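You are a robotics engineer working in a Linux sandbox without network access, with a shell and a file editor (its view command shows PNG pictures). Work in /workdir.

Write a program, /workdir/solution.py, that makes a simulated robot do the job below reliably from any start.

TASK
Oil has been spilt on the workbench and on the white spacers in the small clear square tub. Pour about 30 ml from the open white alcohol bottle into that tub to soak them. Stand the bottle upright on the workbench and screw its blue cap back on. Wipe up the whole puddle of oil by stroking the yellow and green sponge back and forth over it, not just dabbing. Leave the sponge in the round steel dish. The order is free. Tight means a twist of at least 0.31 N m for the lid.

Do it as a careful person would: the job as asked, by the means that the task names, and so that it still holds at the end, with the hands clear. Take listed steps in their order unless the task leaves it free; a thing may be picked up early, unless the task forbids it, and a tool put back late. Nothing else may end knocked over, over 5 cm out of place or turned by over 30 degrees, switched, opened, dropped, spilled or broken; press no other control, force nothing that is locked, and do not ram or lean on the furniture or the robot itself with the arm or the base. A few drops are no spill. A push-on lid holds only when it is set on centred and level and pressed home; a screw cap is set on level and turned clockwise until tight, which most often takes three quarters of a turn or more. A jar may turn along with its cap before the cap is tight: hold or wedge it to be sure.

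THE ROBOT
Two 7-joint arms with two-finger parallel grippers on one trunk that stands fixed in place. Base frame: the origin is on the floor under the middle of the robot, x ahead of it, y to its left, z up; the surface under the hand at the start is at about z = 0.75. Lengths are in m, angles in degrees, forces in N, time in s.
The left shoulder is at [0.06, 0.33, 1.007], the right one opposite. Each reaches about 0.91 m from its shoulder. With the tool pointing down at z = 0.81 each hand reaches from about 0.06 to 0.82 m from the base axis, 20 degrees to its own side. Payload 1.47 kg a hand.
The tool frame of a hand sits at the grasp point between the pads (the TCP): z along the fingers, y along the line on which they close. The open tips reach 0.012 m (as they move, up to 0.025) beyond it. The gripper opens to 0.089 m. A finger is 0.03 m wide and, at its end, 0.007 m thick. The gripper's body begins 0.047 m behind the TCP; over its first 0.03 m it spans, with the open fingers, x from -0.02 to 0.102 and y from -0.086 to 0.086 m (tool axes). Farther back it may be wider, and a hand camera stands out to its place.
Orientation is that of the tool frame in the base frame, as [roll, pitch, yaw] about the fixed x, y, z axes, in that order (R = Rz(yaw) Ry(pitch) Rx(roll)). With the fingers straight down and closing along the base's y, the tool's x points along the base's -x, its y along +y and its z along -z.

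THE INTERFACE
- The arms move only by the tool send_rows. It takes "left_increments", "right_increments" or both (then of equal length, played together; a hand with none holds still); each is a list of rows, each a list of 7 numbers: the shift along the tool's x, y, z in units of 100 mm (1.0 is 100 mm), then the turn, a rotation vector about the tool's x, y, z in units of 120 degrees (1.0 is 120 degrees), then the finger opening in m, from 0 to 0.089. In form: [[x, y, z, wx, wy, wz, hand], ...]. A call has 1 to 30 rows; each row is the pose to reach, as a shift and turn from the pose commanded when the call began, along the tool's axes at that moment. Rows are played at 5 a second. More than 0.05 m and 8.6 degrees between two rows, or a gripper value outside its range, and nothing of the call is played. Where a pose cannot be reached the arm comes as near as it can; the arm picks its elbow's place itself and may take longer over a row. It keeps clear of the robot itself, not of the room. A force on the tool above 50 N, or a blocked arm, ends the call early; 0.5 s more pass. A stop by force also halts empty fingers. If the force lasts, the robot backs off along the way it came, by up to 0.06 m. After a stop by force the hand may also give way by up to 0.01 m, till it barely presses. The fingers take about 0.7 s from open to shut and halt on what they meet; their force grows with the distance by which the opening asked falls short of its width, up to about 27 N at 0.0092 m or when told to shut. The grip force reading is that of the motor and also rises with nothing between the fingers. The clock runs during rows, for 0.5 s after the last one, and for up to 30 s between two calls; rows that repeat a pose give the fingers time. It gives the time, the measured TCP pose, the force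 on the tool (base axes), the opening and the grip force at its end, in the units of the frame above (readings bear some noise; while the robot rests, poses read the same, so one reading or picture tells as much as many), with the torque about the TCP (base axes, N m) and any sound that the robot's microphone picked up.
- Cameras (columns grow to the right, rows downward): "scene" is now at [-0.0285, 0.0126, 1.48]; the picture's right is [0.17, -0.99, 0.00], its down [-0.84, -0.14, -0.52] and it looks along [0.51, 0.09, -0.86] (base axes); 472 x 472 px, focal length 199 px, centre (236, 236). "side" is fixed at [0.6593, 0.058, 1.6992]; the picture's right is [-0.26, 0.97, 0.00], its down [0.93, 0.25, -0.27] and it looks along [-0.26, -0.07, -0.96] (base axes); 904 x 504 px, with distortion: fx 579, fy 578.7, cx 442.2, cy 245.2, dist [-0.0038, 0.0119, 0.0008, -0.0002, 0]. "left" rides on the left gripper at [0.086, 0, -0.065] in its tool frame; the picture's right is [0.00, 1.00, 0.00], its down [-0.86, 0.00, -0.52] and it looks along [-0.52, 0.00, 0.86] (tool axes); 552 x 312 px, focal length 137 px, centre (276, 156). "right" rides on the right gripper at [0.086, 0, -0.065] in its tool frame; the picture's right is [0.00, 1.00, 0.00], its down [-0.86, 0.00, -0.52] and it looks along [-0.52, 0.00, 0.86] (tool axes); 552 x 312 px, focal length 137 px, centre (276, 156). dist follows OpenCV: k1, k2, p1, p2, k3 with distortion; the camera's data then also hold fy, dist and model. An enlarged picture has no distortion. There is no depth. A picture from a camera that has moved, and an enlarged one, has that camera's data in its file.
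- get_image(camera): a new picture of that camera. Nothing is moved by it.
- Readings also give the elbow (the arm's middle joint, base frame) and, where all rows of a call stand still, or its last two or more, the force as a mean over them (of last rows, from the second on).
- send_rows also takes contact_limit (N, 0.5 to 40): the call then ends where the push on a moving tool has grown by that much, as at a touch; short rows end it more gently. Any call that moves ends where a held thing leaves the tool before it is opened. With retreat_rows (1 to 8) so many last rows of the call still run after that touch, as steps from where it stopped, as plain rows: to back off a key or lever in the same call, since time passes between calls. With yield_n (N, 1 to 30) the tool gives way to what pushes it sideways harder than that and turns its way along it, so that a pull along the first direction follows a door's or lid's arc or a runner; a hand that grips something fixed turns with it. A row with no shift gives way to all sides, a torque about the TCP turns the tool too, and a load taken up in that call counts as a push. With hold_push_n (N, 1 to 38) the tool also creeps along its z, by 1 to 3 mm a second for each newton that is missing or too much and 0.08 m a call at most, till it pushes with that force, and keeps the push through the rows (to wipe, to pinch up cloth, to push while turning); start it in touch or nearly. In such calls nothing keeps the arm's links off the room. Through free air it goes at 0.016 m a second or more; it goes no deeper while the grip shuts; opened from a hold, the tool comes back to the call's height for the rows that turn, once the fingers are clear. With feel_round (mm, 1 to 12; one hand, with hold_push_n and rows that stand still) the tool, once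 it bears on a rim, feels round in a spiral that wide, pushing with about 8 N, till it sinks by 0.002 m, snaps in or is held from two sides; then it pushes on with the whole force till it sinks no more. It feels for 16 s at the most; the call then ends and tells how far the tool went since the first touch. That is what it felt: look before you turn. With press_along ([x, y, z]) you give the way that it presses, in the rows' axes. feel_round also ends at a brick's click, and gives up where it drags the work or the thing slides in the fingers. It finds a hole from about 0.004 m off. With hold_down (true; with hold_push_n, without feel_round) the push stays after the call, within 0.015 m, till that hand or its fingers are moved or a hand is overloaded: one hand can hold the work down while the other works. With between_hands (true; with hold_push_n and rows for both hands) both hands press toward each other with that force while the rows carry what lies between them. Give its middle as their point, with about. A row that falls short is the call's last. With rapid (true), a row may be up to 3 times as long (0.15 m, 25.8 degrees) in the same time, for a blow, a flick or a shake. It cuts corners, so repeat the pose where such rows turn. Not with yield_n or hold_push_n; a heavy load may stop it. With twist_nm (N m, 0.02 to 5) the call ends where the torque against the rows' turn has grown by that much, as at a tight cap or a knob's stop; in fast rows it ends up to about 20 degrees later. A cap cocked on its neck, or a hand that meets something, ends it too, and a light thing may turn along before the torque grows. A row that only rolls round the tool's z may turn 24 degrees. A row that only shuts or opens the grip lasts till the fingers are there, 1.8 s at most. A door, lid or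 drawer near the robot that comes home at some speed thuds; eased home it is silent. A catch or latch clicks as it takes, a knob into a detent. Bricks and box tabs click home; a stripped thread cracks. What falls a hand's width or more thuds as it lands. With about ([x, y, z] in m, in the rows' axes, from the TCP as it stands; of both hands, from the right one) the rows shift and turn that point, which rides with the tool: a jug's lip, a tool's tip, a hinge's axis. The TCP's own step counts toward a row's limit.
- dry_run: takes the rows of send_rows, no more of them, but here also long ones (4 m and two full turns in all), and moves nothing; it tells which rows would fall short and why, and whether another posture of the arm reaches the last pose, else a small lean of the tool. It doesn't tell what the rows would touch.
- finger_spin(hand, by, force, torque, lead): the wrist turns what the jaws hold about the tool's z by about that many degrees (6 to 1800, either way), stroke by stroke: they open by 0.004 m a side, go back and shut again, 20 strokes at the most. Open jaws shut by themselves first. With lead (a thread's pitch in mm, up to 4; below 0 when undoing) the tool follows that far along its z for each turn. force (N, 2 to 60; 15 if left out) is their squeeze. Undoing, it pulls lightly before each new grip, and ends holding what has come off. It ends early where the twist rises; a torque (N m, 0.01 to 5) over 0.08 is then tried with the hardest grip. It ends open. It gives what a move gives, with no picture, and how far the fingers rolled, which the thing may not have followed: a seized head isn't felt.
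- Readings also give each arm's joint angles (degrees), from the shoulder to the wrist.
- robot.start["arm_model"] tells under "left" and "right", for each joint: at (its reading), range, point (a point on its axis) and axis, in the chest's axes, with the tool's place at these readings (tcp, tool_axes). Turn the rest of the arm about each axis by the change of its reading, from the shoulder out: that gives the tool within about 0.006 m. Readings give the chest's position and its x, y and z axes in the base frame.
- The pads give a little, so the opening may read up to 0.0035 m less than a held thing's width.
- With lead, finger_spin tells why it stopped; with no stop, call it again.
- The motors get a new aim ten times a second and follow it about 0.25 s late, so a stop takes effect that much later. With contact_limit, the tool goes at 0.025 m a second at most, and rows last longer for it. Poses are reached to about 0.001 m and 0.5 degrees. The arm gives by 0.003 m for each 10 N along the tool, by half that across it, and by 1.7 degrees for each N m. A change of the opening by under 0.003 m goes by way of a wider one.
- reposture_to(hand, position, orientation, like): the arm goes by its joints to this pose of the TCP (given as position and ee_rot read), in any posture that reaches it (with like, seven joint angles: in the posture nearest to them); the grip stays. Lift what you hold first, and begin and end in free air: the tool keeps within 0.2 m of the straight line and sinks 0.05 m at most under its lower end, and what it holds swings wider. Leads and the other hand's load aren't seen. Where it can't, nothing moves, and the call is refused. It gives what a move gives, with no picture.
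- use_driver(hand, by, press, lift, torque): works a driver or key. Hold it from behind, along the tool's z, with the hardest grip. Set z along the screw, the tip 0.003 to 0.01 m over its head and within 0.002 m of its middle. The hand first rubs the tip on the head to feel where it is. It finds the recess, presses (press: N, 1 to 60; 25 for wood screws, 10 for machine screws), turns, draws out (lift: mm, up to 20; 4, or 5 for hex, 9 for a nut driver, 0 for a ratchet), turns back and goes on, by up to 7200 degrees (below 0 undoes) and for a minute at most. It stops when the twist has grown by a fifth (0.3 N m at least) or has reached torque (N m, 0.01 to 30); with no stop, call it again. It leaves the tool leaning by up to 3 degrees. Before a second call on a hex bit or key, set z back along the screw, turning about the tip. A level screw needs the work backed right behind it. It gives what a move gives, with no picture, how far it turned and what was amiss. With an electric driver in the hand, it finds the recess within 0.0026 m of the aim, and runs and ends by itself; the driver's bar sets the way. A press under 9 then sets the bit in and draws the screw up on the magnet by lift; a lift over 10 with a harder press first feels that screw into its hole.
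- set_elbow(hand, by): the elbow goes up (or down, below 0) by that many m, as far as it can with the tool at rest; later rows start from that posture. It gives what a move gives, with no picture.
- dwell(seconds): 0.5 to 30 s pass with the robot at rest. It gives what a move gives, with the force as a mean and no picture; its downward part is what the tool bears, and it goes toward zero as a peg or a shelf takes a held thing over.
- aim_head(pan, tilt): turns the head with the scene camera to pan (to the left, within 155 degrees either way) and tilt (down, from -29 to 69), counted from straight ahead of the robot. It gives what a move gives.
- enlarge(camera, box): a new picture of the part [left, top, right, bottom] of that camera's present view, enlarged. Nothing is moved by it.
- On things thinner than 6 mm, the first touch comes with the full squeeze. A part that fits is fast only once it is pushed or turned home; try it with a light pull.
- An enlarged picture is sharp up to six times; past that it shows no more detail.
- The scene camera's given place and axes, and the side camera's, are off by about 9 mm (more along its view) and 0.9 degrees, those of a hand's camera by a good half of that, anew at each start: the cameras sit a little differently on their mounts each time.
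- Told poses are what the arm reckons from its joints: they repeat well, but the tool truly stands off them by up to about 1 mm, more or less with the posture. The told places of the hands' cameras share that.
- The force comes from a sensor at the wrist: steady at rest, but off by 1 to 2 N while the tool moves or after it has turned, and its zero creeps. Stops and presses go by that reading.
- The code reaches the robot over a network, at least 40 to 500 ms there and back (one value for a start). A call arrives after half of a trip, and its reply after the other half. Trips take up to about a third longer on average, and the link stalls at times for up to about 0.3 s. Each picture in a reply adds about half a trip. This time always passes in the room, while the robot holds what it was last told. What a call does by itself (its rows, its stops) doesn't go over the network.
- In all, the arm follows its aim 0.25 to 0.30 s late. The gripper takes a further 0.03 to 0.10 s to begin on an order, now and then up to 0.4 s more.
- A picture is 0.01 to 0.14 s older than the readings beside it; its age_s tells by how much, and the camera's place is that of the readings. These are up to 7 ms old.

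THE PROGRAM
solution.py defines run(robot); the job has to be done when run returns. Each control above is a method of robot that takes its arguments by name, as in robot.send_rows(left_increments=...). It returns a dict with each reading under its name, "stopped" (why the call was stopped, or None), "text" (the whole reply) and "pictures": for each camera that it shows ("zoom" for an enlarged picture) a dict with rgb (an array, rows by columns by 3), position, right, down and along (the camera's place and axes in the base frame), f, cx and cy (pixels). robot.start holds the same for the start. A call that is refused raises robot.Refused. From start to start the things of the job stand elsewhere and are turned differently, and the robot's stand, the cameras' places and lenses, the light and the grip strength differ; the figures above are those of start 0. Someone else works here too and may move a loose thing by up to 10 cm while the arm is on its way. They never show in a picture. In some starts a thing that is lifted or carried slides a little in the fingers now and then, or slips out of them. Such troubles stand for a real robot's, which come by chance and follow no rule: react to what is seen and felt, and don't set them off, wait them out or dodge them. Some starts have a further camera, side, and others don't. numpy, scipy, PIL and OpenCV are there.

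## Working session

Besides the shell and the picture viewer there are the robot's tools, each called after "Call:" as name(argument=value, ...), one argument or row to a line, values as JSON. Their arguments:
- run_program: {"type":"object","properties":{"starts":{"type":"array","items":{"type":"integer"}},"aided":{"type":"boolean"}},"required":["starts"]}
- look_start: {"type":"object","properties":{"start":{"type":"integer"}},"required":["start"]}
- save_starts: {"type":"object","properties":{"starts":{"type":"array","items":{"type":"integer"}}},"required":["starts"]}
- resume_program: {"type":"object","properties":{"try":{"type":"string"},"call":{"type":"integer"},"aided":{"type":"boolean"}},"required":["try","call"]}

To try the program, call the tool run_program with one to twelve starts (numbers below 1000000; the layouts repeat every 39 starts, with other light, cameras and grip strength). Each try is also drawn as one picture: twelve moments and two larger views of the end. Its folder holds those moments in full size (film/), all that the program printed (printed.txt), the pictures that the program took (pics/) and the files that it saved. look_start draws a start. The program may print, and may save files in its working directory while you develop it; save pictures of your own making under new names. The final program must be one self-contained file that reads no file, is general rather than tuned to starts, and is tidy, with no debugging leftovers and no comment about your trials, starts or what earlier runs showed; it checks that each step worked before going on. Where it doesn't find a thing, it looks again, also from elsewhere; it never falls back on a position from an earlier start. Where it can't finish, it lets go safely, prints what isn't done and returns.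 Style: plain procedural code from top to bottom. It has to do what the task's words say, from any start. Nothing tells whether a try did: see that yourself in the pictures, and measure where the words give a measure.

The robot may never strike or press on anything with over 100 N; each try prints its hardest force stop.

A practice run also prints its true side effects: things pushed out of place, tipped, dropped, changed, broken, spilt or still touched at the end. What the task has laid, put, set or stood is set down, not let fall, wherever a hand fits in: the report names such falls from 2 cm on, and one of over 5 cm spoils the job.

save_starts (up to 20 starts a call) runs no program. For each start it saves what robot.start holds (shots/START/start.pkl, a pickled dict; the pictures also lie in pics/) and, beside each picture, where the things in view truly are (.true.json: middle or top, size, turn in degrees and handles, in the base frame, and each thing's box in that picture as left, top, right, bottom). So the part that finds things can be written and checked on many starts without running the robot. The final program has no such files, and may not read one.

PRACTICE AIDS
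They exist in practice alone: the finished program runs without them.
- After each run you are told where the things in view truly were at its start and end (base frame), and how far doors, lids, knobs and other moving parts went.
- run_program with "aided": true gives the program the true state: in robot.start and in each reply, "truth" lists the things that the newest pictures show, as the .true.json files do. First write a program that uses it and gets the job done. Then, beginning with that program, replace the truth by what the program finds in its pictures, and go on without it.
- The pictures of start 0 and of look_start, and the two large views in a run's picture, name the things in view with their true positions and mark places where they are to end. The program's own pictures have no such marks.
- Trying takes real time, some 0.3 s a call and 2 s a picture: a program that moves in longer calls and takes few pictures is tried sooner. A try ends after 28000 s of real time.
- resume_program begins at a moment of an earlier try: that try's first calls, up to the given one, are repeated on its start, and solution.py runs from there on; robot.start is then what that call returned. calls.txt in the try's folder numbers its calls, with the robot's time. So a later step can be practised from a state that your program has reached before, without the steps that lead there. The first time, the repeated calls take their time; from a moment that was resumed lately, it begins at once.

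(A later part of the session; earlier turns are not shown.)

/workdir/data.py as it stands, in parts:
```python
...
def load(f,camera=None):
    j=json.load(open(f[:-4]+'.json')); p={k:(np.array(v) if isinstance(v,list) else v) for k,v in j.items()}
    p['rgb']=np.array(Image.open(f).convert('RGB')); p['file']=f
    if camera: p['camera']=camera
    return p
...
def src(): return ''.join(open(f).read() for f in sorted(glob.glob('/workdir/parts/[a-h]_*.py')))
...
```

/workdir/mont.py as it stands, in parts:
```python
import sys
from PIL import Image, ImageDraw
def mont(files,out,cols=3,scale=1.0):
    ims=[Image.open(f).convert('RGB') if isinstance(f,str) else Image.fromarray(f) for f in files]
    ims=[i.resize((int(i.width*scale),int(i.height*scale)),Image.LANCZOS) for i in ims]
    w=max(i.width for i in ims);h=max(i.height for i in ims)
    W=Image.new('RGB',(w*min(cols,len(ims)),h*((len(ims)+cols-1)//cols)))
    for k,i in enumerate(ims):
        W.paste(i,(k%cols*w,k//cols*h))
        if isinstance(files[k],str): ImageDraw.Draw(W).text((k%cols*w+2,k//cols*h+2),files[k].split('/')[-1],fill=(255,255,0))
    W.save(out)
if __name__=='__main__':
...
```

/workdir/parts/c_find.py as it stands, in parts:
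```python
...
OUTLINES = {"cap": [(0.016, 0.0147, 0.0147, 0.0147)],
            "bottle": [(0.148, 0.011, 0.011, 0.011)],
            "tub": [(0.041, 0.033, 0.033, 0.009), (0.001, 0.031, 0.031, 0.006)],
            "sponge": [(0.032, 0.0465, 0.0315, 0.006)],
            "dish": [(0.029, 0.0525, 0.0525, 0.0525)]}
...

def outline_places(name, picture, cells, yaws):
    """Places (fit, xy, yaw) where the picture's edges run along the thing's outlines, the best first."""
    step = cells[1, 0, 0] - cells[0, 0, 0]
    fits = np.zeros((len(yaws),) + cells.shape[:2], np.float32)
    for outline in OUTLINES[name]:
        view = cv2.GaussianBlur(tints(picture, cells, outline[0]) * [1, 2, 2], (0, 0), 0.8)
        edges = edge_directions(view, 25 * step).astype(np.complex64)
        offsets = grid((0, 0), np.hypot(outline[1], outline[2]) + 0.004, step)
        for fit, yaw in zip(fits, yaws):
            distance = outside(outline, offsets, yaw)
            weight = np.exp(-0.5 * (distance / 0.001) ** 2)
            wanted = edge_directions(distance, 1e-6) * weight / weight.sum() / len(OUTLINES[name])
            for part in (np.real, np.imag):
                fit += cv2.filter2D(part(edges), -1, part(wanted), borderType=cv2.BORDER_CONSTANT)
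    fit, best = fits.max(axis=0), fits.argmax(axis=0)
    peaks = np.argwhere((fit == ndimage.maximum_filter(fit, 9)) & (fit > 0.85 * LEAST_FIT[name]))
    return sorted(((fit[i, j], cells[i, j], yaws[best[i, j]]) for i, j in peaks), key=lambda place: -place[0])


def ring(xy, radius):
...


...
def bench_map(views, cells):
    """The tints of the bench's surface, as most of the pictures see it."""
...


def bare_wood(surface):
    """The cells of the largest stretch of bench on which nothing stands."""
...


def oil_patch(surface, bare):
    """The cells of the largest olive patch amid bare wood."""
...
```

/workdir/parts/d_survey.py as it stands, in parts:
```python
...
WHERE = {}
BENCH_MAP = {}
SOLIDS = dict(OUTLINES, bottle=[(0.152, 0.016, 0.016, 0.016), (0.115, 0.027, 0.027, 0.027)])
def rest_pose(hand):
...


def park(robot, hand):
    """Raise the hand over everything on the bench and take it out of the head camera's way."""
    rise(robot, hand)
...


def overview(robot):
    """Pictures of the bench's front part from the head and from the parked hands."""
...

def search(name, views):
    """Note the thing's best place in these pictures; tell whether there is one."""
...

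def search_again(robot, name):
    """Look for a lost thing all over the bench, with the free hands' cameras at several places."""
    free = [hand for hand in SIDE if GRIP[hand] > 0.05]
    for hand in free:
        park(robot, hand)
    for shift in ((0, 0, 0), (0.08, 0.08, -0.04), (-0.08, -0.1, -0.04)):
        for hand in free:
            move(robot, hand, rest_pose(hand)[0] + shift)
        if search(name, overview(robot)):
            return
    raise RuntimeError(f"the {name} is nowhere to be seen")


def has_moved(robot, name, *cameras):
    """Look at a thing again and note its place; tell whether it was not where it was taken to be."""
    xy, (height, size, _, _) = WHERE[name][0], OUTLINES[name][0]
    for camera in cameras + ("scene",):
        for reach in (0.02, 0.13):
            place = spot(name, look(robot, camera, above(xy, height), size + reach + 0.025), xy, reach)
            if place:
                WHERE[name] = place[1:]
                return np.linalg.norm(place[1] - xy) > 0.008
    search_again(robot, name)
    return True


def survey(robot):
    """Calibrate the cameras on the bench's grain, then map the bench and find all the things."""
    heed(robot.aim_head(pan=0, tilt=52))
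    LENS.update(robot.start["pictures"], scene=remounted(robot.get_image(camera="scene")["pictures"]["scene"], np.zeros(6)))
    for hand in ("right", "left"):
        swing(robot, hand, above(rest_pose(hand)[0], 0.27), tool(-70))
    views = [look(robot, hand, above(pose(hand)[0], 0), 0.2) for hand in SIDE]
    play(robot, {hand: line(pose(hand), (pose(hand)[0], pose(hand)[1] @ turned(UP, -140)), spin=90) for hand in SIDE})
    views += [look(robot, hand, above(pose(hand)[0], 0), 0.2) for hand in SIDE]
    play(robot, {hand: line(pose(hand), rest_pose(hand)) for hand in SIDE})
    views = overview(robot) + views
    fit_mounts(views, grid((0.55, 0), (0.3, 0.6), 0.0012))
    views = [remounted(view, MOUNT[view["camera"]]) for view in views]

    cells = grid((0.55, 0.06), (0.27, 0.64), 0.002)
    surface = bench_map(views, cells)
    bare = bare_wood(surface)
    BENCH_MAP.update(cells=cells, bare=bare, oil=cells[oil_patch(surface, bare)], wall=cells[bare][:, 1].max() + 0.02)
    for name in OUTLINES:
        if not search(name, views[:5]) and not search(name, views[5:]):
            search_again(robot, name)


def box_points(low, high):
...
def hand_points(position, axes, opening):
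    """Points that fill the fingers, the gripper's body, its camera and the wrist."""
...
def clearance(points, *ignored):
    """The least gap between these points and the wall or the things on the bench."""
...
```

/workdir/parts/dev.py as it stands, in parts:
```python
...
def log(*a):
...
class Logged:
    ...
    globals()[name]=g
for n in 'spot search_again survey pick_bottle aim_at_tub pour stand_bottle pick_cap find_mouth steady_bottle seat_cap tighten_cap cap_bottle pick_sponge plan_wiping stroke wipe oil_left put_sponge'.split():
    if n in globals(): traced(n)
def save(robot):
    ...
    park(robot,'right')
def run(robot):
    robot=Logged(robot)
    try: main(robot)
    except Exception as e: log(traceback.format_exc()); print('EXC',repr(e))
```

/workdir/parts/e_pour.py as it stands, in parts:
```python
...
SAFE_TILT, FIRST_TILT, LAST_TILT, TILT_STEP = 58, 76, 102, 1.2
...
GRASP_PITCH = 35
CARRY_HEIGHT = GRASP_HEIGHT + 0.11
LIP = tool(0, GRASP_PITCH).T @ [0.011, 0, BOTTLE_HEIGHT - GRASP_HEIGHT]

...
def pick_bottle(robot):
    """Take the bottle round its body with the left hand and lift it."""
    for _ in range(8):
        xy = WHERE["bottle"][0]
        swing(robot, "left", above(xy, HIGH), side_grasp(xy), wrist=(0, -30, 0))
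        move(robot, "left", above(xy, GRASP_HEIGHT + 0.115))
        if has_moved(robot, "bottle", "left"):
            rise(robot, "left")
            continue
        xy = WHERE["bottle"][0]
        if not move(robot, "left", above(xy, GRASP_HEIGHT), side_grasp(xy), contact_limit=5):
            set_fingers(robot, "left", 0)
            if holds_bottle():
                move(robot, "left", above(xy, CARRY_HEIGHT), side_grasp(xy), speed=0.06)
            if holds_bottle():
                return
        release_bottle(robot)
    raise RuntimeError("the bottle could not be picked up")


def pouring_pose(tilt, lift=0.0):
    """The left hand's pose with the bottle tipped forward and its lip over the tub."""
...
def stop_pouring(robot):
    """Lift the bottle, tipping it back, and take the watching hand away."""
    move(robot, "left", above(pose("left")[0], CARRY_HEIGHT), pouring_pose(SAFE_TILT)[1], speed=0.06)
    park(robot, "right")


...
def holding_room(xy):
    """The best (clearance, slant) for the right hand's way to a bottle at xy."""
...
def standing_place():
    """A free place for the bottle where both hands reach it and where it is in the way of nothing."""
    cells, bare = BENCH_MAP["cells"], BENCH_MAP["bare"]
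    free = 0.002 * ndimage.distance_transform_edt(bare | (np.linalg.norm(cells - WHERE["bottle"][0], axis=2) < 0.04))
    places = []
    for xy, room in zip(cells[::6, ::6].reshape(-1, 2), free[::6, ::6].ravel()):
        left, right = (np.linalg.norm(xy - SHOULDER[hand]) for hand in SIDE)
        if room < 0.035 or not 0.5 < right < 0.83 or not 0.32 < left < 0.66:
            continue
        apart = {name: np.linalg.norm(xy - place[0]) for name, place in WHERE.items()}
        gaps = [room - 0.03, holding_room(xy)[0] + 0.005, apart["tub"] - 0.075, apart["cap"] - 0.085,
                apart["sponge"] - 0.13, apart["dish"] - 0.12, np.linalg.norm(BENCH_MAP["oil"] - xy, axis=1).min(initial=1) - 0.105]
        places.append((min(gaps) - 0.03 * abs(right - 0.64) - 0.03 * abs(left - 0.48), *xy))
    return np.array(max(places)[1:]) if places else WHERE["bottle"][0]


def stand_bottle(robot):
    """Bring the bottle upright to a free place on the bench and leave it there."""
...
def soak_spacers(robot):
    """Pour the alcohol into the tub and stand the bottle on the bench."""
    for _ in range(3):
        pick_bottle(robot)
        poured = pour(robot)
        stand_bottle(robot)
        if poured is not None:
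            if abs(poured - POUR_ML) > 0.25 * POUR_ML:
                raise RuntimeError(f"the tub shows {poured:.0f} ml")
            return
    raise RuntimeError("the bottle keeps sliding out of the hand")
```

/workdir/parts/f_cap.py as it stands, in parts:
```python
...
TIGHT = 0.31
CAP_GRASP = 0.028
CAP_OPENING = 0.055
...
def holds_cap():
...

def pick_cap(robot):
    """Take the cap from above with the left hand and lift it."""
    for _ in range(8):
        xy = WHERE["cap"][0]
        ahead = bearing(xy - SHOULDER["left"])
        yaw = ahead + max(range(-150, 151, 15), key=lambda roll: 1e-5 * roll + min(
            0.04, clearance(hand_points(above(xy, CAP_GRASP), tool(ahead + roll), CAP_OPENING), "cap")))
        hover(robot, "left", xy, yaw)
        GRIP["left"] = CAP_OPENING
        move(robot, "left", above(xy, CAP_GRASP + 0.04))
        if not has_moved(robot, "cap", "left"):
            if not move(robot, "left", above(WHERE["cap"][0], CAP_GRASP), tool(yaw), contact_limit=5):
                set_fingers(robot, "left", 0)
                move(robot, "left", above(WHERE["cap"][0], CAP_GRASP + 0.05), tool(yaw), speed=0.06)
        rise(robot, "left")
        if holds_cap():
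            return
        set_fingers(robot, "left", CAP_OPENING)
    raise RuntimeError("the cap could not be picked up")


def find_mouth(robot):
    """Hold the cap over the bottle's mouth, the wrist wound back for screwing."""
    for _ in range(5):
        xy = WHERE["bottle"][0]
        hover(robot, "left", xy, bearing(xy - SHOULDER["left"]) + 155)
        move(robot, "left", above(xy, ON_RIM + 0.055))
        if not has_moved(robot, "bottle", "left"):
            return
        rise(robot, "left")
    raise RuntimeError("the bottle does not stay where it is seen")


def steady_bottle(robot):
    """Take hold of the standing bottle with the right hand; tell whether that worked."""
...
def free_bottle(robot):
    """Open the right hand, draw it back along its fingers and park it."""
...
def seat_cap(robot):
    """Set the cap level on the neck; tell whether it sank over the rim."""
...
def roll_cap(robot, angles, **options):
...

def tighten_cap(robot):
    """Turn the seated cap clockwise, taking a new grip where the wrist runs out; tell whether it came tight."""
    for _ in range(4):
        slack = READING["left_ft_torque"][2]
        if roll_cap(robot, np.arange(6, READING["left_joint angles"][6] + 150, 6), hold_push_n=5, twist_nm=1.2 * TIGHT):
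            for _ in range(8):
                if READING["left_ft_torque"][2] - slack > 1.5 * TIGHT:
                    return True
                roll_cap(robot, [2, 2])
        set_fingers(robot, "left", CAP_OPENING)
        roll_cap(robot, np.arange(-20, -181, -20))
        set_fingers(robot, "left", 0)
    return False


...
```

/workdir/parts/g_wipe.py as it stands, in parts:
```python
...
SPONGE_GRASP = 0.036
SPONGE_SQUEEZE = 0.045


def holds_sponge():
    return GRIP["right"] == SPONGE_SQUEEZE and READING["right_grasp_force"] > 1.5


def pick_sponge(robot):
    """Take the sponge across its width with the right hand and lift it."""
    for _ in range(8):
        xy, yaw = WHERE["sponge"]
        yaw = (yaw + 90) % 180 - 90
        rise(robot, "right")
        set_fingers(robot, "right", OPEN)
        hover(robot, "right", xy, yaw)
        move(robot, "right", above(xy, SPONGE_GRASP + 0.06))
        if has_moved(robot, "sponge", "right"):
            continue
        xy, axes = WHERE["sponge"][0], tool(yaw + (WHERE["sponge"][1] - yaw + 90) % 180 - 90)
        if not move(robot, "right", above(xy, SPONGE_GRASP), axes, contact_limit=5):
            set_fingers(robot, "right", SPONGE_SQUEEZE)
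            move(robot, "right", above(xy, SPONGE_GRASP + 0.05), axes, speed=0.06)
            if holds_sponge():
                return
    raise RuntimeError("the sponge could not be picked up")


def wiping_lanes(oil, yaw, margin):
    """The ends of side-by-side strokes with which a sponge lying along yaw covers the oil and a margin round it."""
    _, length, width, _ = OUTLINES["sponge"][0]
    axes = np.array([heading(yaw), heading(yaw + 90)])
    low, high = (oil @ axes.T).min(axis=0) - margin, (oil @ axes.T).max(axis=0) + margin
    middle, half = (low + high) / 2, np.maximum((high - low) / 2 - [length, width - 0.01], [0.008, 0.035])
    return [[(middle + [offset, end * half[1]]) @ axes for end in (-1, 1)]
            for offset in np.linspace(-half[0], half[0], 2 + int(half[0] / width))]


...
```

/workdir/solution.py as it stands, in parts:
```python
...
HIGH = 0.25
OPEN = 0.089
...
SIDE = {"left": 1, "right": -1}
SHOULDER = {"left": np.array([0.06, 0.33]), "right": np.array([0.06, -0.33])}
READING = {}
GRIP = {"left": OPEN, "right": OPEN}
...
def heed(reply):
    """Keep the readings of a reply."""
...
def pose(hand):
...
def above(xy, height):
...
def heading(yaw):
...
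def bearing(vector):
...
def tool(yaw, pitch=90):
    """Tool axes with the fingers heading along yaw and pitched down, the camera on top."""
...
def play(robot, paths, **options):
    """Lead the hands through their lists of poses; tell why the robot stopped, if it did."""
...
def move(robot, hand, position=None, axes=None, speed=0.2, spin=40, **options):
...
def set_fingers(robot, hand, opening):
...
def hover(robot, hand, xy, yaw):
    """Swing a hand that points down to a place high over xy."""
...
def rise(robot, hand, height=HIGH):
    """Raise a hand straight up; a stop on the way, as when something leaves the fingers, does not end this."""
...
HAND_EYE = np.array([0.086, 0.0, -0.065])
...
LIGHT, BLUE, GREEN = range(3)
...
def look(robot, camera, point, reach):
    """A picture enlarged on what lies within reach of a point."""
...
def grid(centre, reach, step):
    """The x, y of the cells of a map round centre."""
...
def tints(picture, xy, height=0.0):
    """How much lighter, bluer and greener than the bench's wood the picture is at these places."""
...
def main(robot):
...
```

Call:
resume_program(
  try="020_start26",
  call=122,
  aided=true,
)

```text
start 26: the program ran to its end; ended at 307 s after 30 calls; force stops 0; side effects: none; picture: runs/022_start26/film.png
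truly, at the start (base frame, m): alcohol bottle middle [0.536, 0.165, 0.824], turned -79.0 degrees; small tub middle [0.666, 0.325, 0.771], turned 61.0 degrees; workbench top [0.87, -0.15, 0.75], turned -90.0 degrees; sponge middle [0.611, -0.27, 0.766]; steel parts dish middle [0.738, -0.143, 0.765], turned -158.0 degrees; lid middle [0.56, 0.04, 0.758], turned -90.0 degrees; nylon spacer middle [0.664, 0.326, 0.76], turned 61.0 degrees; nylon spacer middle [0.671, 0.309, 0.76], turned 61.0 degrees; nylon spacer middle [0.682, 0.33, 0.76], turned 61.0 degrees
truly, at the end (base frame, m): alcohol bottle middle [0.558, 0.163, 0.824], turned -79.0 degrees; small tub middle [0.666, 0.325, 0.771], turned 61.0 degrees; workbench top [0.87, -0.15, 0.75], turned -90.0 degrees; sponge middle [0.737, -0.145, 0.779]; steel parts dish middle [0.737, -0.143, 0.765], turned -159.0 degrees; lid middle [0.558, 0.163, 0.894], turned -140.0 degrees; wire offcut middle [0.814, -0.226, 0.751], turned -33.0 degrees; iron cord middle [0.867, -0.06, 0.757]; wire offcut middle [0.785, -0.31, 0.751], turned -69.0 degrees; green motor driver board middle [0.85, -0.305, 0.775], turned -90.0 degrees; board holder middle [0.85, -0.305, 0.763], turned -90.0 degrees; soldering iron middle [0.971, -0.17, 0.792], turned -90.0 degrees; bench scale tare button middle [0.774, 0.08, 0.769], slid to -0.0 (shut 0.0, open 0.002); sprung jaw of the board holder middle [0.85, -0.343, 0.769], slid to 0.0038 (shut 0.0, open 0.014); iron stand middle [0.96, -0.17, 0.779], turned -90.0 degrees; flux brush middle [0.942, 0.025, 0.754], turned -8.0 degrees
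truly, parts that move: bench scale tare button slides from 0 (shut) to 2 (open) mm: -0 at the start, -0 to -0 on the way, -0 at the end; sprung jaw of the board holder slides from 0 (shut) to 14 (open) mm: 3.8 at the start, 3.8 to 3.8 on the way, 3.8 at the end; heat dial turns from 0 (shut) to 180 (open) degrees: 0 at the start, 0 to 0 on the way, 0 at the end
squeezed tcp 0.850 F [0.0, -0.4, -0.1] g 9.6 ([0.738, -0.145, 0.819], [0.809, 0.809, 0.809, 0.809], 0.839) ([0.738, -0.143, 0.765], 0)
down tcp 0.817 F [-0.2, -0.2, 2.9] g 9.6 ([0.738, -0.144, 0.789], [0.782, 0.782, 0.782, 0.782], 0.808) ([0.738, -0.143, 0.765], 0)
rock tcp 0.815 F [1.4, -0.5, 2.3] g 10.0 ([0.736, -0.144, 0.787], [0.788, 0.776, 0.782, 0.782], 0.807) ([0.738, -0.143, 0.765], 0)
down tcp 0.807 F [-0.1, -0.2, 4.7] g 10.4 ([0.737, -0.144, 0.782], [0.784, 0.784, 0.781, 0.783], 0.803) ([0.738, -0.143, 0.765], 0)
rock tcp 0.805 F [2.2, 0.1, 5.2] g 10.4 ([0.736, -0.144, 0.781], [0.783, 0.783, 0.79, 0.783], 0.802) ([0.738, -0.143, 0.765], 0)
down tcp 0.799 F [-0.9, -0.7, 9.4] g 11.8 ([0.737, -0.144, 0.778], [0.781, 0.78, 0.786, 0.78], 0.799) ([0.738, -0.143, 0.765], 0)
rock tcp 0.798 F [1.8, 0.1, 9.4] g 11.7 ([0.736, -0.144, 0.778], [0.779, 0.779, 0.785, 0.786], 0.798) ([0.738, -0.143, 0.765], 0)
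down tcp 0.794 F [-0.8, -0.4, 14.8] g 13.7 ([0.737, -0.144, 0.776], [0.778, 0.778, 0.783, 0.783], 0.796) ([0.738, -0.143, 0.765], 0)
rock tcp 0.793 F [1.2, -0.2, 16.6] g 14.5 ([0.737, -0.144, 0.775], [0.787, 0.776, 0.781, 0.781], 0.795) ([0.738, -0.143, 0.765], 0)
down tcp 0.790 F [-2.0, -1.1, 24.1] g 16.4 ([0.738, -0.144, 0.774], [0.786, 0.786, 0.779, 0.778], 0.793) ([0.738, -0.143, 0.765], 0)
rock tcp 0.790 F [-0.1, 0.1, 29.3] g 17.2 ([0.738, -0.144, 0.774], [0.785, 0.785, 0.778, 0.776], 0.792) ([0.738, -0.143, 0.765], 0)
open tcp 0.798 F [-0.1, -0.3, 0.1] g 0.0 ([0.738, -0.144, 0.78], [0.786, 0.786, 0.792, 0.791], 0.799) ([0.738, -0.143, 0.765], 0)
up tcp 0.837 F [-0.1, -0.5, 0.4] g 0.0 ([0.738, -0.144, 0.78], [0.786, 0.786, 0.792, 0.791], 0.799) ([0.738, -0.143, 0.765], 0)
press tcp 0.815 F [-1.1, -0.7, 5.1] g 0.5 ([0.738, -0.144, 0.776], [0.786, 0.785, 0.791, 0.79], 0.793) ([0.738, -0.143, 0.765], 0)
press tcp 0.808 F [-1.5, -0.9, 13.2] g 0.1 ([0.74, -0.143, 0.774], [0.785, 0.784, 0.79, 0.789], 0.792) ([0.738, -0.143, 0.765], 0)
press tcp 0.801 F [-1.7, 0.0, 21.1] g 3.6 ([0.74, -0.144, 0.773], [0.785, 0.786, 0.778, 0.788], 0.791) ([0.738, -0.143, 0.765], 0)
press tcp 0.796 F [-0.9, 0.1, 32.0] g 7.3 ([0.741, -0.146, 0.772], [0.784, 0.789, 0.779, 0.787], 0.791) ([0.738, -0.143, 0.765], 0)
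up tcp 0.848 F [0.3, 0.0, 0.0] g 0.0 ([0.737, -0.145, 0.779], [0.786, 0.788, 0.788, 0.786], 0.797) ([0.737, -0.143, 0.765], 0)
```

```bash
cd /workdir && python3 mont.py 3 0.8 $(ls runs/022_start26/pics/*zoom.png | tail -5)
```

```text
(no output)
```

View /workdir/v/m.png

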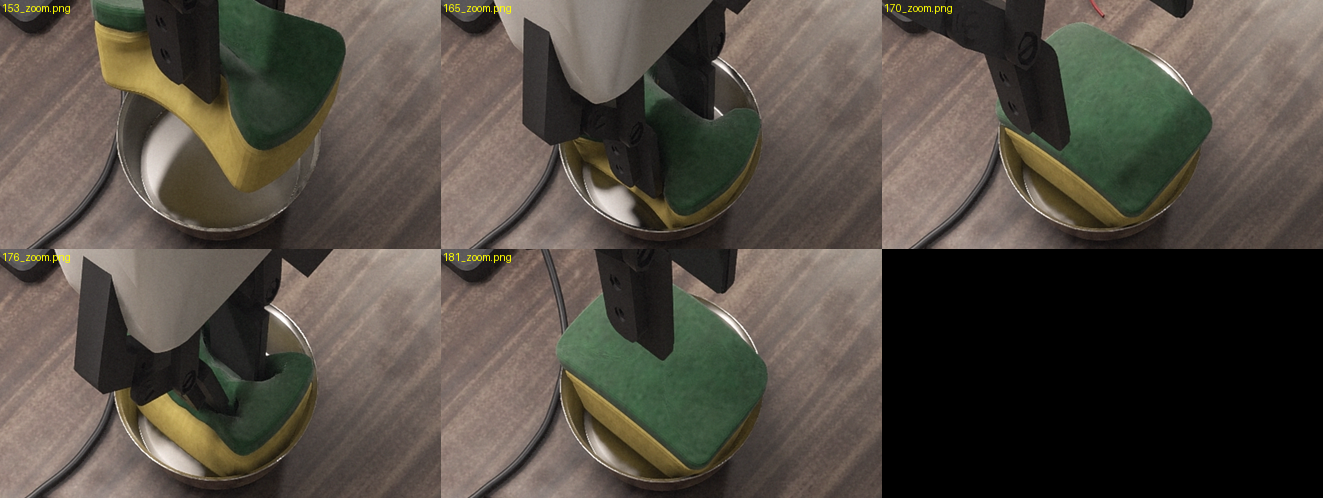

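```bash
cd /workdir && python3 - <<'E'
p='parts/d_survey.py'; s=open(p).read()
a=s.index('def search_again'); b=s.index('def has_moved')
s=s[:a]+'''def fresh_views(robot):
    """New overviews, one after the other, with the free hands' cameras at different places."""
    free = [hand for hand in SIDE if GRIP[hand] > 0.05]
    for hand in free:
        park(robot, hand)
    for shift in ((0, 0, 0), (0.08, 0.08, -0.04), (-0.08, -0.1, -0.04)):
        for hand in free:
            move(robot, hand, rest_pose(hand)[0] + shift)
        yield overview(robot)


def locate(robot, name):
    """The place (xy, yaw) of a thing, which is looked for all over the bench if it is not known."""
    if name not in WHERE and not any(search(name, views) for views in fresh_views(robot)):
        raise RuntimeError(f"the {name} is nowhere to be seen")
    return WHERE[name]


'''+s[b:]
s=s.replace('''    search_again(robot, name)
    return True
''','''    del WHERE[name]
    locate(robot, name)
    return True
''')
s=s.replace('''        if not search(name, views[:5]) and not search(name, views[5:]):
            search_again(robot, name)
''','''        if not search(name, views[:5]):
            search(name, views[5:])
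''')
open(p,'w').write(s)

p='parts/e_pour.py'; s=open(p).read()
s=s.replace('''    for _ in range(8):
        xy = WHERE["bottle"][0]
''','''    for _ in range(8):
        xy = locate(robot, "bottle")[0]
''')
s=s.replace('''    for _ in range(3):
        pick_bottle(robot)
''','''    locate(robot, "tub")
    for _ in range(3):
        pick_bottle(robot)
''')
s=s.replace('pouring_pose(SAFE_TILT)[1], speed=0.06','tool(0, GRASP_PITCH + SAFE_TILT), speed=0.06')
a=s.index('        apart = {name'); b=s.index('        places.append((min(gaps)')
s=s[:a]+'''        gaps = [np.linalg.norm(xy - WHERE[name][0]) - gap for name, gap in BERTH.items() if name in WHERE]
        gaps += [room - 0.03, holding_room(xy)[0] + 0.005, np.linalg.norm(BENCH_MAP["oil"] - xy, axis=1).min(initial=1) - 0.105]
'''+s[b:]
s=s.replace('LIP = tool','BERTH = {"tub": 0.075, "cap": 0.085, "sponge": 0.13, "dish": 0.12}\nLIP = tool')
open(p,'w').write(s)

p='parts/f_cap.py'; s=open(p).read()
s=s.replace('''        xy = WHERE["cap"][0]
        ahead''','''        xy = locate(robot, "cap")[0]
        ahead''').replace('''        xy = WHERE["bottle"][0]
        hover''','''        xy = locate(robot, "bottle")[0]
        hover''')
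s=s.replace('''def find_mouth''','''def lay_cap_down(robot):
    """Put the cap back where it lay."""
    rise(robot, "left")
    move(robot, "left", above(WHERE["cap"][0], HIGH))
    move(robot, "left", axes=tool(cap_yaw()))
    move(robot, "left", above(WHERE["cap"][0], CAP_GRASP + 0.02))
    move(robot, "left", above(WHERE["cap"][0], CAP_GRASP - 0.002), speed=0.012, contact_limit=3)
    set_fingers(robot, "left", CAP_OPENING)
    rise(robot, "left")


def find_mouth''').replace('''    move(robot, "left", above(WHERE["cap"][0], HIGH))
    move(robot, "left", axes=tool(cap_yaw()))
''','''    hover(robot, "left", WHERE["cap"][0], cap_yaw(WHERE["cap"][0]))
''')
a=s.index('        ahead = bearing'); b=s.index('        hover(robot, "left", xy, yaw)')
s=s[:a]+'        yaw = cap_yaw(xy)\n'+s[b:]
s=s.replace('''def pick_cap''','''def cap_yaw(xy):
    """A yaw that gives the left hand room over the cap, with the wrist wound back as far as may be."""
    return max(bearing(xy - SHOULDER["left"]) + np.arange(150, -151, -15),
               key=lambda yaw: min(0.04, clearance(hand_points(above(xy, CAP_GRASP), tool(yaw), CAP_OPENING), "cap")))


def pick_cap''')
s=s[:s.index('def tighten_cap')]+'''def screw_cap(robot):
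    """Turn the seated cap clockwise till it is tight and let it go; undo one that jams early, for it is cocked."""
    turns = 0
    for _ in range(5):
        wrist, slack = READING["left_joint angles"][6], READING["left_ft_torque"][2]
        stopped = roll_cap(robot, np.arange(6, wrist + 150, 6), hold_push_n=5, twist_nm=1.2 * TIGHT)
        turns += (wrist - READING["left_joint angles"][6]) / 360
        if stopped and turns < 0.3:
            roll_cap(robot, np.arange(-6, -360 * turns - 15, -6))
            return False
        for _ in range(8):
            if stopped and READING["left_ft_torque"][2] - slack < 1.5 * TIGHT:
                roll_cap(robot, [1.5, 1.5])
        twist = READING["left_ft_torque"][2]
        set_fingers(robot, "left", CAP_OPENING)
        log('TWIST %.2f turns %.2f' % (twist - READING["left_ft_torque"][2], turns))
        if twist - READING["left_ft_torque"][2] > 1.25 * TIGHT:
            return True
        roll_cap(robot, np.arange(-20, READING["left_joint angles"][6] - 150, -20))
        set_fingers(robot, "left", 0)
    set_fingers(robot, "left", CAP_OPENING)
    raise RuntimeError("the cap does not come tight")


def looks_capped(robot):
    xy, top = WHERE["bottle"][0], SOLIDS["bottle"][0][0]
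    return np.nanmedian(tints(look(robot, "left", above(xy, top), 0.05), ring(xy, 0.007), top)[:, BLUE]) > 0.28


def cap_bottle(robot):
    """Screw the cap on with the left hand while the right one holds the bottle."""
    for _ in range(6):
        if not holds_cap():
            pick_cap(robot)
        find_mouth(robot)
        if not holds_cap():
            continue
        steady = steady_bottle(robot)
        tight = steady and seat_cap(robot) and screw_cap(robot)
        rise(robot, "left")
        free_bottle(robot)
        if tight and looks_capped(robot):
            del WHERE["cap"]
            park(robot, "left")
            return
        if steady and holds_cap():
            lay_cap_down(robot)
    raise RuntimeError("the cap could not be set on the bottle")
'''
open(p,'w').write(s)

p='parts/g_wipe.py'; s=open(p).read()
s=s.replace('xy, yaw = WHERE["sponge"]\n','xy, yaw = locate(robot, "sponge")\n')
s=s.replace('GRIP["right"] == SPONGE_SQUEEZE and','0 < GRIP["right"] <= SPONGE_SQUEEZE and')
s=s[:s.index('def wiping_lanes')]+'''def sponge_is_lost():
    """Whether the sponge has left the hand; it is then to be looked for under the hand."""
    if not holds_sponge():
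        WHERE["sponge"] = pose("right")[0][:2], bearing(pose("right")[1][:, 0])
    return not holds_sponge()


def sponge_room(xy, height, yaw, *ignored):
    """The clearance of the right hand with the sponge in it."""
    sponge = above(xy, height) + box_points((-0.048, -0.033, 0), (0.048, 0.033, SPONGE_GRASP)) @ tool(yaw).T
    return clearance(np.vstack([sponge, hand_points(above(xy, height), tool(yaw), SPONGE_SQUEEZE)]), "sponge", *ignored)


def plan_strokes(oil):
    """Strokes (yaw, start, end) across the sponge's width that cover the oil and a margin round it several times."""
    middle = oil.mean(axis=0)
    cells = grid((0, 0), 0.15, 0.005).reshape(-1, 2)
    cells = cells[np.linalg.norm(middle + cells[:, None] - oil[::3], axis=2).min(axis=1) < 0.016]
    lanes = []
    for yaw in range(-90, 91, 15):
        along, across = cells @ heading(yaw), cells @ heading(yaw + 90)
        for offset in np.arange(along.min() + 0.01, along.max(), 0.008):
            steps = np.arange(min(across.min(), -0.04) + 0.005, max(across.max(), 0.04), 0.01)
            places = middle + offset * heading(yaw) + steps[:, None] * heading(yaw + 90)
            stretches, _ = ndimage.label([sponge_room(xy, SPONGE_GRASP, yaw) > 0.003 for xy in places])
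            free = stretches == 1 + np.bincount(stretches, minlength=2)[1:].argmax()
            if free.sum() > 5:
                rubbed = (abs(along - offset) < 0.04) & (abs(across - steps[free].mean()) < np.ptp(steps[free]) / 2 + 0.015)
                lanes.append((rubbed, yaw, places[free][0], places[free][-1]))
    dirt, strokes = np.ones(len(cells)), []
    while lanes and len(strokes) < 6:
        rubbed, *stroke = max(lanes, key=lambda lane: dirt[lane[0]].sum())
        if len(strokes) > 2 and dirt[rubbed].max() < 1:
            break
        strokes.append(stroke)
        dirt[rubbed] *= 0.002
    return strokes


def rub(robot, yaw, start, end):
    """Press the sponge on the bench and stroke it back and forth four times between two places."""
    middle = (start + end) / 2
    for height, speed in ((0.11, 0.2), (SPONGE_GRASP, 0.07)):
        if holds_sponge():
            move(robot, "right", above(middle, height), tool(yaw), speed)
    if holds_sponge():
        swings = np.sin(np.linspace(0, 8 * np.pi, 61)[1:])
        play(robot, {"right": [(above(middle + part * (end - middle), SPONGE_GRASP), tool(yaw)) for part in swings]},
             hold_push_n=5)
        rise(robot, "right", 0.11)


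def oil_left(robot, oil):
    """What is still to be seen of the oil."""
    middle = oil.mean(axis=0)
    cells = grid(middle, 0.12, 0.002)
    surface = bench_map([look(robot, camera, above(middle, 0), 0.14) for camera in ("scene", "left")], cells)
    rest = cells[oil_patch(surface, bare_wood(surface))]
    return rest[np.linalg.norm(rest[:, None] - oil, axis=2).min(axis=1) < 0.02]


def find_oil(robot):
    """The puddle as first seen, or else as new overviews show it."""
    if len(BENCH_MAP["oil"]) > LEAST_PUDDLE:
        return BENCH_MAP["oil"]
    for views in fresh_views(robot):
        surface = bench_map(views, BENCH_MAP["cells"])
        patch = oil_patch(surface, bare_wood(surface))
        if patch.sum() > LEAST_PUDDLE:
            return BENCH_MAP["cells"][patch]
    raise RuntimeError("the oil is nowhere to be seen")


def wipe_oil(robot):
    """Stroke the sponge over the puddle till none of it shows."""
    park(robot, "left")
    oil = find_oil(robot)
    for _ in range(6):
        if not holds_sponge():
            pick_sponge(robot)
        strokes = sorted(plan_strokes(oil), key=lambda stroke: stroke[0])
        rise(robot, "right")
        hover(robot, "right", oil.mean(axis=0), 0)
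        for stroke in strokes:
            rub(robot, *stroke)
        if sponge_is_lost():
            continue
        park(robot, "right")
        oil = oil_left(robot, oil)
        if not len(oil):
            return
    raise RuntimeError("some oil is left")


def leave_sponge(robot):
    """Squeeze the sponge and rock it down into the dish, which is a little too small for it."""
    for _ in range(6):
        xy = locate(robot, "dish")[0]
        if not holds_sponge():
            pick_sponge(robot)
        yaw = max((-90, -60, -120, 90, 120, 0), key=lambda yaw: min(
            0.03, sponge_room(xy, SPONGE_GRASP, yaw, "dish"), sponge_room(xy - HAND_EYE[0] * heading(yaw), 0.14, yaw)))
        rise(robot, "right")
        hover(robot, "right", xy - HAND_EYE[0] * heading(yaw), yaw)
        move(robot, "right", above(pose("right")[0], 0.14))
        if sponge_is_lost() or has_moved(robot, "dish", "right"):
            continue
        xy = WHERE["dish"][0]
        move(robot, "right", above(xy, 0.1), tool(yaw))
        set_fingers(robot, "right", 0.028)
        if sponge_is_lost():
            continue
        heights = np.r_[0.09, 0.08, 0.07, np.linspace(0.065, 0.036, 40), 0.036]
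        pitches = 90 + np.r_[0, 0, 0, 12 * np.sin(np.linspace(0, 8 * np.pi, 40)), 0]
        play(robot, {"right": [(above(xy, height), tool(yaw, pitch)) for height, pitch in zip(heights, pitches)]})
        set_fingers(robot, "right", 0.072)
        WHERE["sponge"] = xy, yaw
        rise(robot, "right", 0.14)
        move(robot, "right", above(xy - HAND_EYE[0] * heading(yaw), 0.16))
        if sits_in_dish(look(robot, "right", above(xy, 0.03), 0.08)):
            return
    raise RuntimeError("the sponge could not be put into the dish")


def sits_in_dish(picture):
    """Whether the dish's rim still shows at its place, with the sponge amid it."""
    xy, (rim, radius, _, _) = WHERE["dish"][0], OUTLINES["dish"][0]
    cells = grid(xy, 0.07, 0.001)
    fit, _ = outline_fits("dish", picture, cells, [0])
    sponge = np.nanmean(tints(picture, ring(xy, 0.02), rim + 0.018)[:, GREEN] > 0.15)
    log('INDISH %.2f %.2f' % (fit[np.linalg.norm(cells - xy, axis=2) < 0.012].max(), sponge))
    return fit[np.linalg.norm(cells - xy, axis=2) < 0.012].max() > 0.2 and sponge > 0.9
'''
s=s.replace('SPONGE_SQUEEZE = 0.045\n','SPONGE_SQUEEZE = 0.045\nLEAST_PUDDLE = 300\n')
open(p,'w').write(s)

p='parts/c_find.py'; s=open(p).read()
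s=s.replace('''def outline_places(name, picture, cells, yaws):
    """Places (fit, xy, yaw) where the picture's edges run along the thing's outlines, the best first."""
''','''def outline_fits(name, picture, cells, yaws):
    """For the thing at each cell: how well the picture's edges run along its outlines, and at which of the yaws."""
''').replace('''    fit, best = fits.max(axis=0), fits.argmax(axis=0)
    peaks''','''    return fits.max(axis=0), np.take(yaws, fits.argmax(axis=0))


def outline_places(name, picture, cells, yaws):
    """The places (fit, xy, yaw) where the thing's outlines fit, the best first."""
    fit, yaw = outline_fits(name, picture, cells, yaws)
    peaks''').replace('yaws[best[i, j]]','yaw[i, j]')
open(p,'w').write(s)

open('parts/h_run.py','w').write('''

# ---------------------------------------------------------------- the job

def clear_hands(robot):
    """Set down whatever the hands still hold and take them away."""
    if GRIP["left"] == 0:
        rise(robot, "left")
    if GRIP["right"] == 0:
        free_bottle(robot)
    if holds_sponge():
        rise(robot, "right")
        hover(robot, "right", WHERE["sponge"][0], (WHERE["sponge"][1] + 90) % 180 - 90)
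        move(robot, "right", above(WHERE["sponge"][0], SPONGE_GRASP + 0.003), contact_limit=4)
        set_fingers(robot, "right", OPEN)
    park(robot, "right")
    if holds_cap():
        lay_cap_down(robot)
    elif GRIP["left"] == 0:
        stand_bottle(robot)
    park(robot, "left")


def attempt(robot, step, what):
    """Do a step of the job; where it cannot be finished, say so."""
    try:
        step(robot)
    except (RuntimeError, robot.Refused) as trouble:
        print(f"Not done: {what} ({trouble}).")
        return False
    return True


def run(robot):
    heed(robot.start)
    if not attempt(robot, survey, "any of the job"):
        return
    for step, what in ((soak_spacers, "pouring 30 ml into the tub"), (cap_bottle, "screwing the cap on"),
                       (wipe_oil, "wiping up the oil"), (leave_sponge, "leaving the sponge in the dish")):
        if not attempt(robot, step, what):
            attempt(robot, clear_hands, "letting go")
    attempt(robot, clear_hands, "taking the hands away")
''')
p='parts/dev.py'; s=open(p).read()
s=s[:s.index('def run(robot)')]+'''main=run
def run(robot):
    robot=Logged(robot)
    try: main(robot)
    except Exception as e: log(traceback.format_exc()); print('EXC',repr(e))
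'''
s=s.replace("'spot search_again survey pick_bottle aim_at_tub pour stand_bottle pick_cap find_mouth steady_bottle seat_cap tighten_cap cap_bottle pick_sponge plan_wiping stroke wipe oil_left put_sponge'","'spot fresh_views survey pick_bottle pour stand_bottle pick_cap lay_cap_down find_mouth steady_bottle seat_cap screw_cap looks_capped cap_bottle pick_sponge plan_strokes wipe_oil oil_left leave_sponge clear_hands'")
open(p,'w').write(s)
E
cat > parts/full.py <<'E'
def after(name,extra):
    f=globals()[name]
    def g(robot,*a):
        r=f(robot,*a); extra(robot); return r
    globals()[name]=g
def see_oil(robot):
    cv2.imwrite('oil%d.png'%robot.n,look(robot,'scene',above(BENCH_MAP['oil'].mean(0),0),0.1)['rgb'][...,::-1])
after('survey',lambda r:(log(WHERE),save(r),see_oil(r)))
after('soak_spacers',save); after('cap_bottle',save)
after('wipe_oil',lambda r:(save(r),see_oil(r)))
E
cp parts/full.py parts/fullw.py; echo "after('pour',lambda r: holds_bottle() and weigh(r))" >> parts/fullw.py; ./mk.sh fullw; python3 -m pyflakes solution.py 2>&1 | head; python3 - <<'E'
from data import *
import time
exec(src())
for d in ('020_start34','020_start26'):
    st=pickle.load(open(sorted(glob.glob('runs/'+d+'/state*.pkl'),key=lambda f:int(f.split('state')[-1][:-4]))[-1],'rb'))
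    WHERE.update(st['WHERE']); BENCH_MAP.update(st['BENCH_MAP']); t=time.time()
    for s in plan_strokes(BENCH_MAP['oil']): print(s)
    print(time.time()-t,len(BENCH_MAP['oil']))
E
```

```text
python3.13: No module named pyflakes
[15, array([ 0.5239, -0.0524]), array([0.4929, 0.0635])]
[-30, array([ 0.4626, -0.0348]), array([0.5176, 0.0605])]
[45, array([ 0.5323, -0.0438]), array([0.4545, 0.034 ])]
[0, array([ 0.5121, -0.052 ]), array([0.5121, 0.058 ])]
1.874415397644043 1564
[15, array([ 0.6235, -0.1039]), array([0.5924, 0.012 ])]
[-45, array([ 0.5536, -0.0737]), array([0.6314, 0.004 ])]
[60, array([ 0.6425, -0.0899]), array([ 0.5472, -0.0349])]
1.491929531097412 1569
```

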